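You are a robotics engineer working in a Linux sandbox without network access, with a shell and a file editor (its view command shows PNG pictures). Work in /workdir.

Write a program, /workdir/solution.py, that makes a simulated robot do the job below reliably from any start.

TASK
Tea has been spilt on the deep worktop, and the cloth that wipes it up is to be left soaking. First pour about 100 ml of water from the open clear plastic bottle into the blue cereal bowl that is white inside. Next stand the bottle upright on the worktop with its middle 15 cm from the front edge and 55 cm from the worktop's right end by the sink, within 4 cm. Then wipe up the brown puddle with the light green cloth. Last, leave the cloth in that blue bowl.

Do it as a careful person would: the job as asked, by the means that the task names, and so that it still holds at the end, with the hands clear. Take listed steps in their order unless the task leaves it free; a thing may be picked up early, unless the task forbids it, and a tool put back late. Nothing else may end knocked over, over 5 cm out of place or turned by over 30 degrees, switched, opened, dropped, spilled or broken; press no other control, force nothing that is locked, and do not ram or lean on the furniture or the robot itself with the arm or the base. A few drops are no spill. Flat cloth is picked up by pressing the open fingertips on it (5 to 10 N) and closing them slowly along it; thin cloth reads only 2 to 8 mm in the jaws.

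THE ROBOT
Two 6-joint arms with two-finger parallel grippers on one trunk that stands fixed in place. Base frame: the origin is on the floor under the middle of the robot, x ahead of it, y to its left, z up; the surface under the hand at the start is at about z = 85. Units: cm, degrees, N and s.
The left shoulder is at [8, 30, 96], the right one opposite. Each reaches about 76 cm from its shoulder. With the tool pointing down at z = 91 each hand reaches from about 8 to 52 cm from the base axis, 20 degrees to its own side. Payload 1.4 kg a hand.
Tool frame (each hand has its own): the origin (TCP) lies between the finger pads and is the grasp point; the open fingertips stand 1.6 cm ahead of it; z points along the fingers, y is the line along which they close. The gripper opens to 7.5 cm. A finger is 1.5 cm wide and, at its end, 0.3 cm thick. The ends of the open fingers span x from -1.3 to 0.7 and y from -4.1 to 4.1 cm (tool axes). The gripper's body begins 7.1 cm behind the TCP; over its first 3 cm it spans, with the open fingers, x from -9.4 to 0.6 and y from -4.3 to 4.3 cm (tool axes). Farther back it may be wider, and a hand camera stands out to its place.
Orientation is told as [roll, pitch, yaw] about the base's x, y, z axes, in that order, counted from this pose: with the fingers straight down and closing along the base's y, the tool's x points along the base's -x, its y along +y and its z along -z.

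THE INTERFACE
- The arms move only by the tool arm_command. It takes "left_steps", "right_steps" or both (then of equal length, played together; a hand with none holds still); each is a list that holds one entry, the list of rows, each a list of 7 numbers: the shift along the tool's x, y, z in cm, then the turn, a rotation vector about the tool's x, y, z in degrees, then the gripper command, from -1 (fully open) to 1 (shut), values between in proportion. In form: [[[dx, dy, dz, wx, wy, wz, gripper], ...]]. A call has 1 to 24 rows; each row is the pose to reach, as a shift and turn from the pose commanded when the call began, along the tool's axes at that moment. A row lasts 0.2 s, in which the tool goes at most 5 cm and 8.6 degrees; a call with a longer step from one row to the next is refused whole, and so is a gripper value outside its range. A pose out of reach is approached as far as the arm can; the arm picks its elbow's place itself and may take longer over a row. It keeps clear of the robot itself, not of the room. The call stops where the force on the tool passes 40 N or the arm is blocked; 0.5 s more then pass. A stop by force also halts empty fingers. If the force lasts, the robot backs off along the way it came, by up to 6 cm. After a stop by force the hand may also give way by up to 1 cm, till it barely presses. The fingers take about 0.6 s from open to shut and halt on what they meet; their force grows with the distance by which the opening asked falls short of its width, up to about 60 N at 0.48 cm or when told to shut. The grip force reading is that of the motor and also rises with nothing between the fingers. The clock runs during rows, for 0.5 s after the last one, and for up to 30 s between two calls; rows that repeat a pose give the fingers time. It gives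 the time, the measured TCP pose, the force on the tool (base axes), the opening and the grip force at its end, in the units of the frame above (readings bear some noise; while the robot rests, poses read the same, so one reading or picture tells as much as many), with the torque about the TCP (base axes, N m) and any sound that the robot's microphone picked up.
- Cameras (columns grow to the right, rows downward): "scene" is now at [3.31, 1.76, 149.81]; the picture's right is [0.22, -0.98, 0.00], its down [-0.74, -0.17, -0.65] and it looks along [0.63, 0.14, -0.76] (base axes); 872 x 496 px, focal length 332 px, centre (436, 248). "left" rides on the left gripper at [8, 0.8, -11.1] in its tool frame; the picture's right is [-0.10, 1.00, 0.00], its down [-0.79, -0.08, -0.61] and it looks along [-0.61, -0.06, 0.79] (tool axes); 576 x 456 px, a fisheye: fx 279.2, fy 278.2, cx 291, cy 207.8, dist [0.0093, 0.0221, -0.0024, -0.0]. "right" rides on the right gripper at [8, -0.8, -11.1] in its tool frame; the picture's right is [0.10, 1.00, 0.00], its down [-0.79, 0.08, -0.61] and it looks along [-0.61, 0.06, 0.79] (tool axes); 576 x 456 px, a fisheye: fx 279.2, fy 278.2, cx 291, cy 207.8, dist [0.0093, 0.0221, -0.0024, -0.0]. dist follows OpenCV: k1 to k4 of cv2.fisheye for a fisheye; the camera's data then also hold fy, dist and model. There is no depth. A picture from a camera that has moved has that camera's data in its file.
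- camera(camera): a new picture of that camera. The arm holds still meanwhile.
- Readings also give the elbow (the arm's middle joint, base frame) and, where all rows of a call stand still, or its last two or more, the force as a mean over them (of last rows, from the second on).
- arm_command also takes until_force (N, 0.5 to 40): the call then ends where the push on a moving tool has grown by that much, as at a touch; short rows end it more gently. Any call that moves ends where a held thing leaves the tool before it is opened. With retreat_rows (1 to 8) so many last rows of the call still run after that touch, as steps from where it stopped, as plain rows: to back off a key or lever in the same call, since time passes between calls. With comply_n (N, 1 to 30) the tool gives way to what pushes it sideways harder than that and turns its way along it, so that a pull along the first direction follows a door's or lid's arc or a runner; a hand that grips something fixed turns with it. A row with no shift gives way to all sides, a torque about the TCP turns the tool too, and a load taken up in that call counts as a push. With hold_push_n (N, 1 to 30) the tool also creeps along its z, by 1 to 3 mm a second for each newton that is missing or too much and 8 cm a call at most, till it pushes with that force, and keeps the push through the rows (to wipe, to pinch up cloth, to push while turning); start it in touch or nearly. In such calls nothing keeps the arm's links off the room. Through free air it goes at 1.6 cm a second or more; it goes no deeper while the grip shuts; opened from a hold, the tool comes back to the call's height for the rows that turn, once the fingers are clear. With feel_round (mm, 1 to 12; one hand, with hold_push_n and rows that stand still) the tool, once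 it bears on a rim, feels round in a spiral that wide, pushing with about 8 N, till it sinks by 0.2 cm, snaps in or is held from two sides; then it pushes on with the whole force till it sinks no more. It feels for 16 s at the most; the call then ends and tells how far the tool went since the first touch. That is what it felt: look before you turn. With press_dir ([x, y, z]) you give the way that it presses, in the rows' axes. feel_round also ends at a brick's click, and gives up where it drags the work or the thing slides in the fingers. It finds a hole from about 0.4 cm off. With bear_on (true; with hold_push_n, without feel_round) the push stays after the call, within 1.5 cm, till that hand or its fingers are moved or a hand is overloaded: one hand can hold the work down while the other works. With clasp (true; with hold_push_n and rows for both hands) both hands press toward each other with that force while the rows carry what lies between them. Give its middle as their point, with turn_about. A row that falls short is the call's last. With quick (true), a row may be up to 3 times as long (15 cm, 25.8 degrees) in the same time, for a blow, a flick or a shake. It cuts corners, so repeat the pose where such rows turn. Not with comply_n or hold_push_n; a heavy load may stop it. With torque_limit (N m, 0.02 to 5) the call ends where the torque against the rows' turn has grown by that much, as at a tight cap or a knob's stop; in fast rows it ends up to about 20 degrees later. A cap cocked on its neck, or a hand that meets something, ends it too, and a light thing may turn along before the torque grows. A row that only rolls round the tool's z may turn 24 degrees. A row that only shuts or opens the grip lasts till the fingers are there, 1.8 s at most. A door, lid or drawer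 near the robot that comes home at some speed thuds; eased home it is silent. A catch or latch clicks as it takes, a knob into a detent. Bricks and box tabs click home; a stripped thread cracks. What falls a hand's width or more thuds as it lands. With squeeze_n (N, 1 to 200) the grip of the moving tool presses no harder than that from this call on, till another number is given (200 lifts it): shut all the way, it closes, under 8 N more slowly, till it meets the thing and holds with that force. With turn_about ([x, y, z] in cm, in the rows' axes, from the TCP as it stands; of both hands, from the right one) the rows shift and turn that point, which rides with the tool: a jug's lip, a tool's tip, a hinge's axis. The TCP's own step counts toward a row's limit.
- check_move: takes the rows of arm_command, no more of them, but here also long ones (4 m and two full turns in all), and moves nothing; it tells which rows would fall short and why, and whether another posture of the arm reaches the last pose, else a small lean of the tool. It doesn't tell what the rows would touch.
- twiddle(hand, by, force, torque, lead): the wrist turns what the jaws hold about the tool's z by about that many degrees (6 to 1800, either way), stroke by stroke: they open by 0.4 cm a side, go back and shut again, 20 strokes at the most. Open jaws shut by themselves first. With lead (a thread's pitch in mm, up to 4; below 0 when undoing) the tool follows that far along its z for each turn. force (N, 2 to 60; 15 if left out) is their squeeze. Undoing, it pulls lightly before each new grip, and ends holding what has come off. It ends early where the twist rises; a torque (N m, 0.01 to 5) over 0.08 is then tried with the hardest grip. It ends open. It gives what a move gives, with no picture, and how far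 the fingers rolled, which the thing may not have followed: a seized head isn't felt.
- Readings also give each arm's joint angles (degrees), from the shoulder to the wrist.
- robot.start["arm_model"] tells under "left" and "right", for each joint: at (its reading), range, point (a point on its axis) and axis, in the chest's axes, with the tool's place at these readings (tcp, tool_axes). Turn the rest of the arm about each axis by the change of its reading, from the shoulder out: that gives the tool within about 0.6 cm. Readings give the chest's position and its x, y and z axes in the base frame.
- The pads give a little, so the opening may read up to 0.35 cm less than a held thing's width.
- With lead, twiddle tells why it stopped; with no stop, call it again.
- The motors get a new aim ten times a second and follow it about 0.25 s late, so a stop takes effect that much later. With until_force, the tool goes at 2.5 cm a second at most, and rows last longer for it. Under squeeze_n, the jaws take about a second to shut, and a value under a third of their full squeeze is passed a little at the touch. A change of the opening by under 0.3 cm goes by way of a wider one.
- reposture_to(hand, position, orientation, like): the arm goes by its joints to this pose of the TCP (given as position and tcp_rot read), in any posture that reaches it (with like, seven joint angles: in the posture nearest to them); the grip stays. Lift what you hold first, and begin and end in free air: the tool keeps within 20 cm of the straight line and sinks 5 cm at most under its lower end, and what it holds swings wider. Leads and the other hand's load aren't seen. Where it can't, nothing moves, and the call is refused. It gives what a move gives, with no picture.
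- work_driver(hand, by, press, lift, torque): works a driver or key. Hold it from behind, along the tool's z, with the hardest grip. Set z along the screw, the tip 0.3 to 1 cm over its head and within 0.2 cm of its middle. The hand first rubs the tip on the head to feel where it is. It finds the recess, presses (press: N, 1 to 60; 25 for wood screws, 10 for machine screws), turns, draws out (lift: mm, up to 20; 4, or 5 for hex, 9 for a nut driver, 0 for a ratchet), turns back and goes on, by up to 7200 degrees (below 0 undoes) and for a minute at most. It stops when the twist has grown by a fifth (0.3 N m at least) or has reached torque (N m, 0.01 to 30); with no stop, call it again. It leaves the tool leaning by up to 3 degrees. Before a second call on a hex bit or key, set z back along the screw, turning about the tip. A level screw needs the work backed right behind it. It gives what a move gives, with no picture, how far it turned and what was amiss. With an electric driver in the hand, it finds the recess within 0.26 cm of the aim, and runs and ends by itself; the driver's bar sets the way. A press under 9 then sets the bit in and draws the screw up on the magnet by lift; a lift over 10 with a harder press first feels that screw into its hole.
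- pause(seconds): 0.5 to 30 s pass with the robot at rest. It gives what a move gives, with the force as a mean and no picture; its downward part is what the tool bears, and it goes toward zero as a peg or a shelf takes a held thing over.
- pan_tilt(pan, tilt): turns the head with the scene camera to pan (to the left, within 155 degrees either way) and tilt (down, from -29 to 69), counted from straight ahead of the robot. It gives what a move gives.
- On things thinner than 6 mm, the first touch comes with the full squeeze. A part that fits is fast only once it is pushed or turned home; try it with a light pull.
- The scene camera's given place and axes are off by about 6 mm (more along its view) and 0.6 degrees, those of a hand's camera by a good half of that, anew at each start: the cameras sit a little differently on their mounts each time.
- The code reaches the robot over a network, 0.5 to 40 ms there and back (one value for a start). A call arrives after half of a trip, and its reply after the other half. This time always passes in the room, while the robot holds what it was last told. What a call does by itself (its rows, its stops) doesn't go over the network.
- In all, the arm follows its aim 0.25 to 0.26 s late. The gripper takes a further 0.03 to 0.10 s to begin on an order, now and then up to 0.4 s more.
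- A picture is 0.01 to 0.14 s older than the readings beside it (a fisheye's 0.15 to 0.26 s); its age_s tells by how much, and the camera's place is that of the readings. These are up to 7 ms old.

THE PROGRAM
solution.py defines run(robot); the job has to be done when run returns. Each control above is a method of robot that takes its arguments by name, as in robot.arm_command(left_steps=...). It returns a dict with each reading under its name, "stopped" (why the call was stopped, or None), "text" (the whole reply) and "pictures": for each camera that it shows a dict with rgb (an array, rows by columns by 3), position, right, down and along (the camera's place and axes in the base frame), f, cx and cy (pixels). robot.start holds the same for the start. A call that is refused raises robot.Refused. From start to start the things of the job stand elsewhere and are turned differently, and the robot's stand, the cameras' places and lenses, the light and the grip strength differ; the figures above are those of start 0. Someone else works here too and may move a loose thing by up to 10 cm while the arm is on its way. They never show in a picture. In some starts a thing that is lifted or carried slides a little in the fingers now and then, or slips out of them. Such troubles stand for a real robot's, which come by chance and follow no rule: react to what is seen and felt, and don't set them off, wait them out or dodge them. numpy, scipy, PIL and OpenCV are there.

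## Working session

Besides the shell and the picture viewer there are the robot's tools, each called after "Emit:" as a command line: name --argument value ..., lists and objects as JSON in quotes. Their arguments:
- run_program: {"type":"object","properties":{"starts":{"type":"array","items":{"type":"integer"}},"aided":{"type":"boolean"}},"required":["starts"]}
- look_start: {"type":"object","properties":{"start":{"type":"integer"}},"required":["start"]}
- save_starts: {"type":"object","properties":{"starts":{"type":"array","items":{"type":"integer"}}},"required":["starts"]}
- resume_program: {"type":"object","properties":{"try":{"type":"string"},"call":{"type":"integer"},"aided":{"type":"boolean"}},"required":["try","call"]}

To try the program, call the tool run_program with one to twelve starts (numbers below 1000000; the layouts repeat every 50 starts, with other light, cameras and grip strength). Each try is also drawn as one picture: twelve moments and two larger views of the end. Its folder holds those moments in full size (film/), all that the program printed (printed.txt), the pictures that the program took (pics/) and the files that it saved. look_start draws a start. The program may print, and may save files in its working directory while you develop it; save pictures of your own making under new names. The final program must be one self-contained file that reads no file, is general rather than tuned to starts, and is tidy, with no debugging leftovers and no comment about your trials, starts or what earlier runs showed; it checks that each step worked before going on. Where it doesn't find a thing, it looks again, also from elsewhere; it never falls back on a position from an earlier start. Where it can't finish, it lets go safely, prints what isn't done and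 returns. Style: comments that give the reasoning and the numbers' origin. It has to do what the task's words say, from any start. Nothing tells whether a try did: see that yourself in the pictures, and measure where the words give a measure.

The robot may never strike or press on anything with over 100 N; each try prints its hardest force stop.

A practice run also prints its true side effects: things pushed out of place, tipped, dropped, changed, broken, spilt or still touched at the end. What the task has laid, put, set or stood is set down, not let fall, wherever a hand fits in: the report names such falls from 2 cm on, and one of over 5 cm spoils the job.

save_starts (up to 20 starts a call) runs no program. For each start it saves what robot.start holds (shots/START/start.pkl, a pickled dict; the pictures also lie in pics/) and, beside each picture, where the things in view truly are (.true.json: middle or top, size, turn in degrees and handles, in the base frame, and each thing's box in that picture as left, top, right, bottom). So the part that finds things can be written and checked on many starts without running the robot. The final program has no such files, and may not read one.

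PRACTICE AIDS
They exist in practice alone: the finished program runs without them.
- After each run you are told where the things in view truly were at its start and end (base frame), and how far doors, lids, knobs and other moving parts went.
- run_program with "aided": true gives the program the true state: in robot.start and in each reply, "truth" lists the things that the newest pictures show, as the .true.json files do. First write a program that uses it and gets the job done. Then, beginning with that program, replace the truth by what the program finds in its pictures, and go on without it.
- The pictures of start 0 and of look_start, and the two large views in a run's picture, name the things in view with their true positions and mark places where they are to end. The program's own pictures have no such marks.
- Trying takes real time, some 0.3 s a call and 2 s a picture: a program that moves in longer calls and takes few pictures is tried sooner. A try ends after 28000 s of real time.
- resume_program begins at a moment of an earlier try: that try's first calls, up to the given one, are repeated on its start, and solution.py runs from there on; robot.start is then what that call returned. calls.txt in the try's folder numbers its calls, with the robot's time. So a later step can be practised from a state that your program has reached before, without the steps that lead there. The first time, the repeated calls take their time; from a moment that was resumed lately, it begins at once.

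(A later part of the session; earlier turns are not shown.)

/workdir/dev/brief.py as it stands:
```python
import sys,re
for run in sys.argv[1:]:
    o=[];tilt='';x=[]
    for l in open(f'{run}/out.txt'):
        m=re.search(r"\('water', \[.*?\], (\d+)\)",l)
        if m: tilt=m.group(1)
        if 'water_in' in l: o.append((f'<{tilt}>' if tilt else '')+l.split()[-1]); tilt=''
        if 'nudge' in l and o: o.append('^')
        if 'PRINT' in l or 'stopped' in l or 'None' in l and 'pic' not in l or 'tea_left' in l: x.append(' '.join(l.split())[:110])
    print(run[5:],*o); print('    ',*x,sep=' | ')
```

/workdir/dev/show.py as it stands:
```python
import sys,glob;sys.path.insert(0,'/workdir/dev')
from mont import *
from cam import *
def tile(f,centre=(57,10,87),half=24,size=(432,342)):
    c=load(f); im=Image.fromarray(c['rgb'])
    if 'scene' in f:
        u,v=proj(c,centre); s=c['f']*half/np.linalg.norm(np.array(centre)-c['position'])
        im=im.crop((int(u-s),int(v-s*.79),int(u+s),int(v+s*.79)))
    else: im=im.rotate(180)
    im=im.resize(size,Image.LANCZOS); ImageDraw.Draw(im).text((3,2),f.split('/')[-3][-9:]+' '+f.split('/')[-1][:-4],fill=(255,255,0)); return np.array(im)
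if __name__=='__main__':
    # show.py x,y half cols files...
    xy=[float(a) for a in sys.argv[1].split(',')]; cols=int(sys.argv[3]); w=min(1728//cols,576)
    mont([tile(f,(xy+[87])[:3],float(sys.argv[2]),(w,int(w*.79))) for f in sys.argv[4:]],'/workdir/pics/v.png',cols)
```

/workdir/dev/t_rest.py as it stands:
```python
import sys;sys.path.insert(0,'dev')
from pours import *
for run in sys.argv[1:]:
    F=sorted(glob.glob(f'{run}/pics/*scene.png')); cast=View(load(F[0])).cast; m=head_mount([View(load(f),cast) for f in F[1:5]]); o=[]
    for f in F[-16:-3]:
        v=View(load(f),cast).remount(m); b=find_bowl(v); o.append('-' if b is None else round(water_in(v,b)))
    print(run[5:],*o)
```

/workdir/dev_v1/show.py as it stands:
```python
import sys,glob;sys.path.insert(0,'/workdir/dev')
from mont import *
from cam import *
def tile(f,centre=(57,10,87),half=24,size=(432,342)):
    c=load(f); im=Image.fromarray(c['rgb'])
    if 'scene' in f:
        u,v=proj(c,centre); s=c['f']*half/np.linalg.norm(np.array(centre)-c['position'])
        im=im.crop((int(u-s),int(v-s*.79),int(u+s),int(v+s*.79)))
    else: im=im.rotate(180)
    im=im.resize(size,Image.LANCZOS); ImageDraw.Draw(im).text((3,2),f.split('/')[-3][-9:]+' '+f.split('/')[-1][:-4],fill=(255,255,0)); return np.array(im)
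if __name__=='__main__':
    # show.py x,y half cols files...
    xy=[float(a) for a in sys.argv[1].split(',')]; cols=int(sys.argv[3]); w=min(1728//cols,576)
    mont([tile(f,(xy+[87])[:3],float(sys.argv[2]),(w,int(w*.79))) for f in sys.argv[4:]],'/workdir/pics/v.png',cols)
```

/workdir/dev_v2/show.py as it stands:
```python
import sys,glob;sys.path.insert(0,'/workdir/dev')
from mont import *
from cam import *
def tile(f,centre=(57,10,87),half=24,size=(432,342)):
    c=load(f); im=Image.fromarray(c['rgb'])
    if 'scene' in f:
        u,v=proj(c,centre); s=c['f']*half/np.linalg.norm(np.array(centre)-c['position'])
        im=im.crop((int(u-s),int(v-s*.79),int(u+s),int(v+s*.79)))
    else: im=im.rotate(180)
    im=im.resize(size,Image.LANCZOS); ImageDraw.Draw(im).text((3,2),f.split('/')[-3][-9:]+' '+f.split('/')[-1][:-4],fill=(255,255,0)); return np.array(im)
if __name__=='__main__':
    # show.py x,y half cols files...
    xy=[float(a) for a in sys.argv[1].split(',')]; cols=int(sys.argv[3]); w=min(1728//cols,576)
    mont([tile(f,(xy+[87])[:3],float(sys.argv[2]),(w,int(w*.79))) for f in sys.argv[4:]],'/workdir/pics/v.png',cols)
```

```bash
cd /workdir && python3 dev/brief.py runs/017_* 2>&1 | cut -c1-600; python3 dev/t_rest.py runs/017_* 2>&1 | cut -c1-300; F=""; for d in runs/017_*; do F="$F $(ls $d/pics/*scene.png | tail -1)"; done; echo $F; python3 dev/show.py 55,5 28 3 $F
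```

```text
017_start10 <74>0/0 ^ <75>0/0 <75>0/0 ^ <76>0/0 0/0 ^ <77>0/0 0/0 ^ <78>0/0 0/0 ^ <79>0/0 0/0 ^ <80>0/0 0/0 ^ <81>23/23 23/23 34/36 ^ <82>38/37 53/53 <82>58/60 58/67 ^ <83>66/68 70/68 79/77 79/23 <83>77/80 ^ <83>84/87 84/82 84/88 88/87 90/90 ^ ^ ^ <61>104/104 ^ ^ ^ ^ ^ ^ ^ ^ ^ ^ ^ ^ ^ ^ ^ ^ ^ ^ ^
     | [35] t=32.4 nudge r [-0.09 -0.16 -1.99] [-0.1 2.5 0. ] ['stopped in row 4 (right hand): the arm was blocked; t | tea_left (0, '') | PRINT Done, with 104 ml in the bowl.
017_start103 <75>0/0 ^ <76>0/0 0/0 ^ <77>0/0 0/0 ^ <79>0/0 <79>0/0 ^ <80>0/0 0/0 ^ <80>0/0 23/23 23/23 ^ <81>23/23 <81>36/38 36/43 ^ <82>48/44 50/48 61/58 ^ <83>64/64 <83>70/67 74/71 ^ 88/80 <62>95/95
     | tea_left (0, '') | PRINT Done, with 95 ml in the bowl.
017_start159 <75>0/0 ^ <75>0/0 0/0 ^ <77>0/0 <77>0/0 ^ <78>0/0 <78>0/0 ^ <79>0/0 0/0 ^ <80>0/0 0/0 ^ <81>0/0 23/23 <81>23/25 ^ 24/23 <81>40/33 42/44 ^ <82>42/39 54/47 56/56 ^ <83>66/66 68/23 <83>66/67 ^ <83>82/23 84/80 <83>90/88 <61>102/102
     | tea_left (0, '') | PRINT Done, with 102 ml in the bowl.
017_start17 <75>0/0 ^ <76>0/0 0/0 ^ <77>0/0 <77>0/0 ^ <78>0/0 0/0 ^ <79>0/0 <79>0/0 ^ <80>0/0 0/0 ^ <81>0/0 <81>0/23 <81>0/23 ^ <82>0/29 0/33 0/44 ^ <83>0/53 0/53 0/64 ^ <83>0/61 <83>0/73 0/76 <83>0/82 0/80 0/84 ^ <83>104/97 <61>104/98 ^
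     | tea_left (0, '') | PRINT Done, with 104 ml in the bowl.
017_start229 <75>0/0 ^ <76>0/0 0/0 ^ <77>0/0 <77>0/0 ^ <78>0/0 0/0 ^ <79>0/0 <79>0/0 ^ <80>0/0 0/23 23/23 ^ <81>23/23 30/23 36/29 ^ <82>40/32 <82>50/49 <82>60/58 ^ <83>64/57 68/23 79/66 79/67 76/74 ^ <83>76/74 85/74 82/23 95/87 <61>104/97 ^
     | fit_label None | [158] t=108.2 nudge l [ 0.15 -0.07 0.06] [ 0. -0.4 -0. ] ['stopped in row 8 (left hand): the held thing left t | PRINT Setback: stopped in row 8 (left hand): the held thing left the tool; the commanded pose is now the measu | tea_left (0, '') | PRINT Done, with 104 ml in the bowl.
017_start61 <75>0/0 ^ <76>0/0 0/0 ^ <77>0/0 0/0 ^ <78>0/0 <78>0/0 ^ <79>0/0 0/0 ^ <80>0/0 0/23 0/23 ^ <81>23/23 23/30 30/39 ^ <82>37/43 <82>48/49 58/53 ^ <82>60/64 60/63 68/70 ^ <83>74/73 74/74 84/82 85/84 87/90 <62>105/105 ^ ^
     | [155] t=106.1 nudge l [0.12 0.01 0.14] [-0.2 -0.3 0. ] ['stopped in row 8 (left hand): the held thing left the | PRINT Setback: stopped in row 8 (left hand): the held thing left the tool; the commanded pose is now the measu | tea_left (0, '') | PRINT Done, with 105 ml in the bowl.
017_start10 88 92 104 104 104 104 104 104 104 104 104 104 104
017_start103 71 88 97 97 95 95 95 95 95 95 95 95 95
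017_start159 85 92 102 102 102 102 102 102 102 100 102 102 102
017_start17 0 105 104 104 0 0 0 0 0 0 0 0 0
017_start229 105 104 104 104 104 104 104 102 104 104 104 102 104
017_start61 105 105 105 105 105 105 105 105 105 105 105 105 105
runs/017_start10/pics/233_scene.png runs/017_start103/pics/175_scene.png runs/017_start159/pics/185_scene.png runs/017_start17/pics/190_scene.png runs/017_start229/pics/202_scene.png runs/017_start61/pics/198_scene.png
```

View /workdir/pics/v.png

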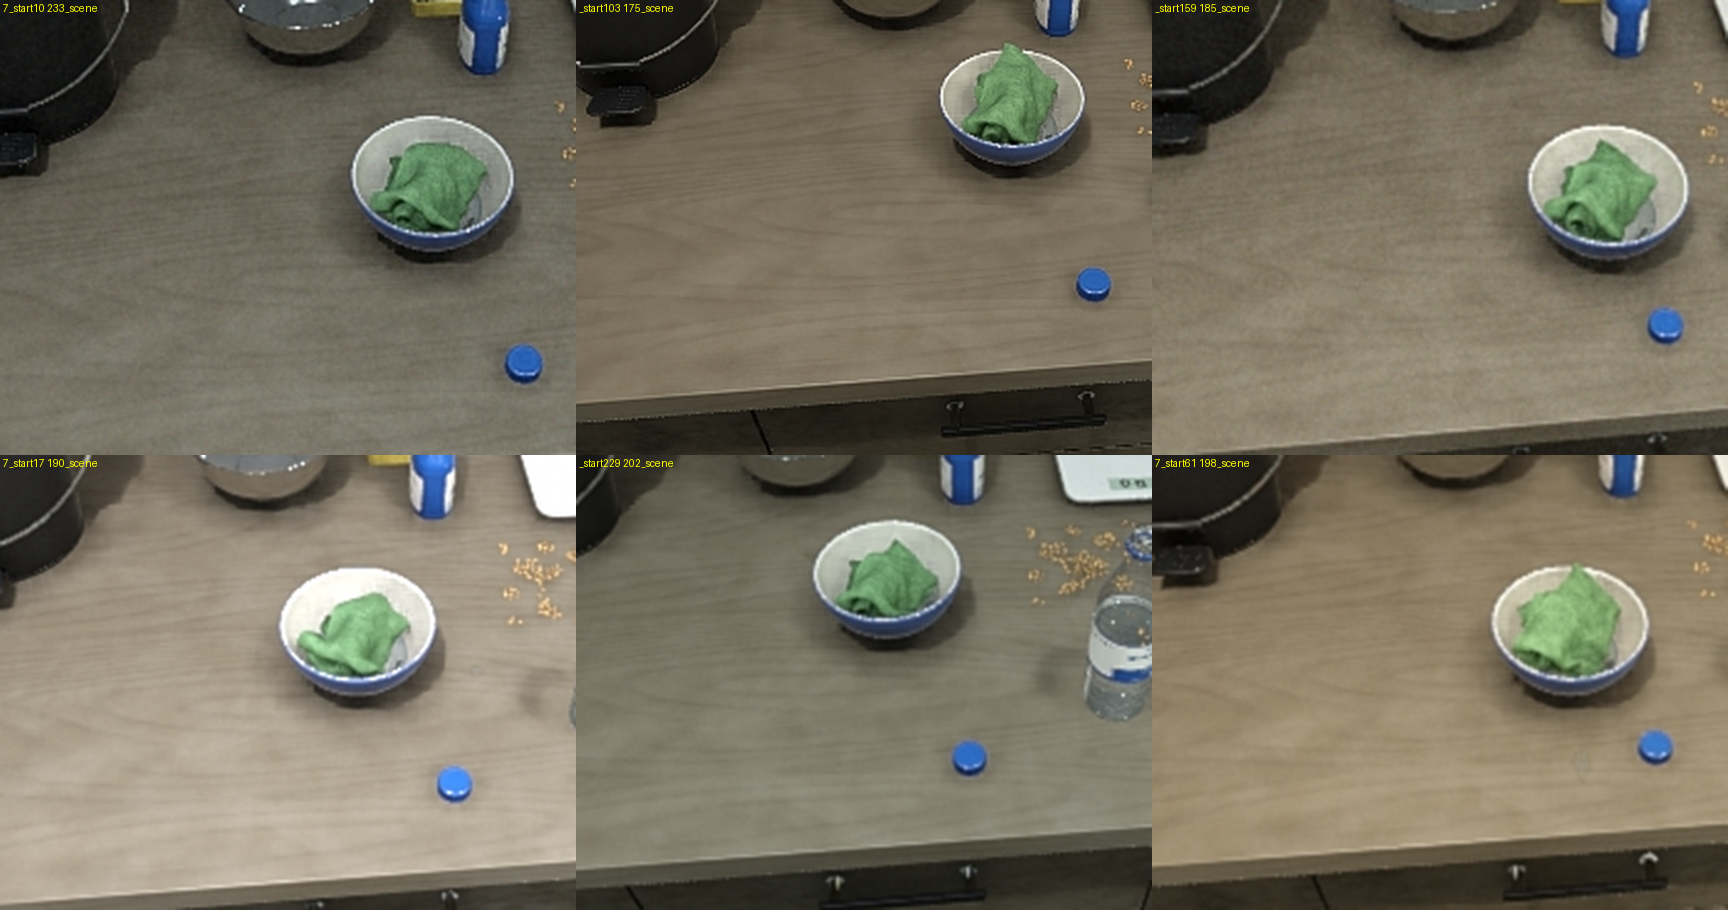

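```bash
cd /workdir && ls runs | tr '\n' ' '; du -sh runs; df -h . | tail -1
```

```text
003_start3 004_start0 005_start0 006_start0 006_start3 007_start0 007_start10 007_start12 007_start26 007_start3 007_start30 007_start37 007_start8 008_start0 008_start3 008_start30 008_start9 009_start3 010_start10 010_start22 010_start3 010_start30 010_start32 010_start37 010_start61 010_start9 011_start22 012_start22 013_start22 014_start10 014_start17 014_start22 014_start27 014_start28 014_start30 015_start10 016_start10 017_start10 017_start103 017_start159 017_start17 017_start229 017_start61 1.5G	runs
/dev/vda        252G  3.0G   79G   4% /
```

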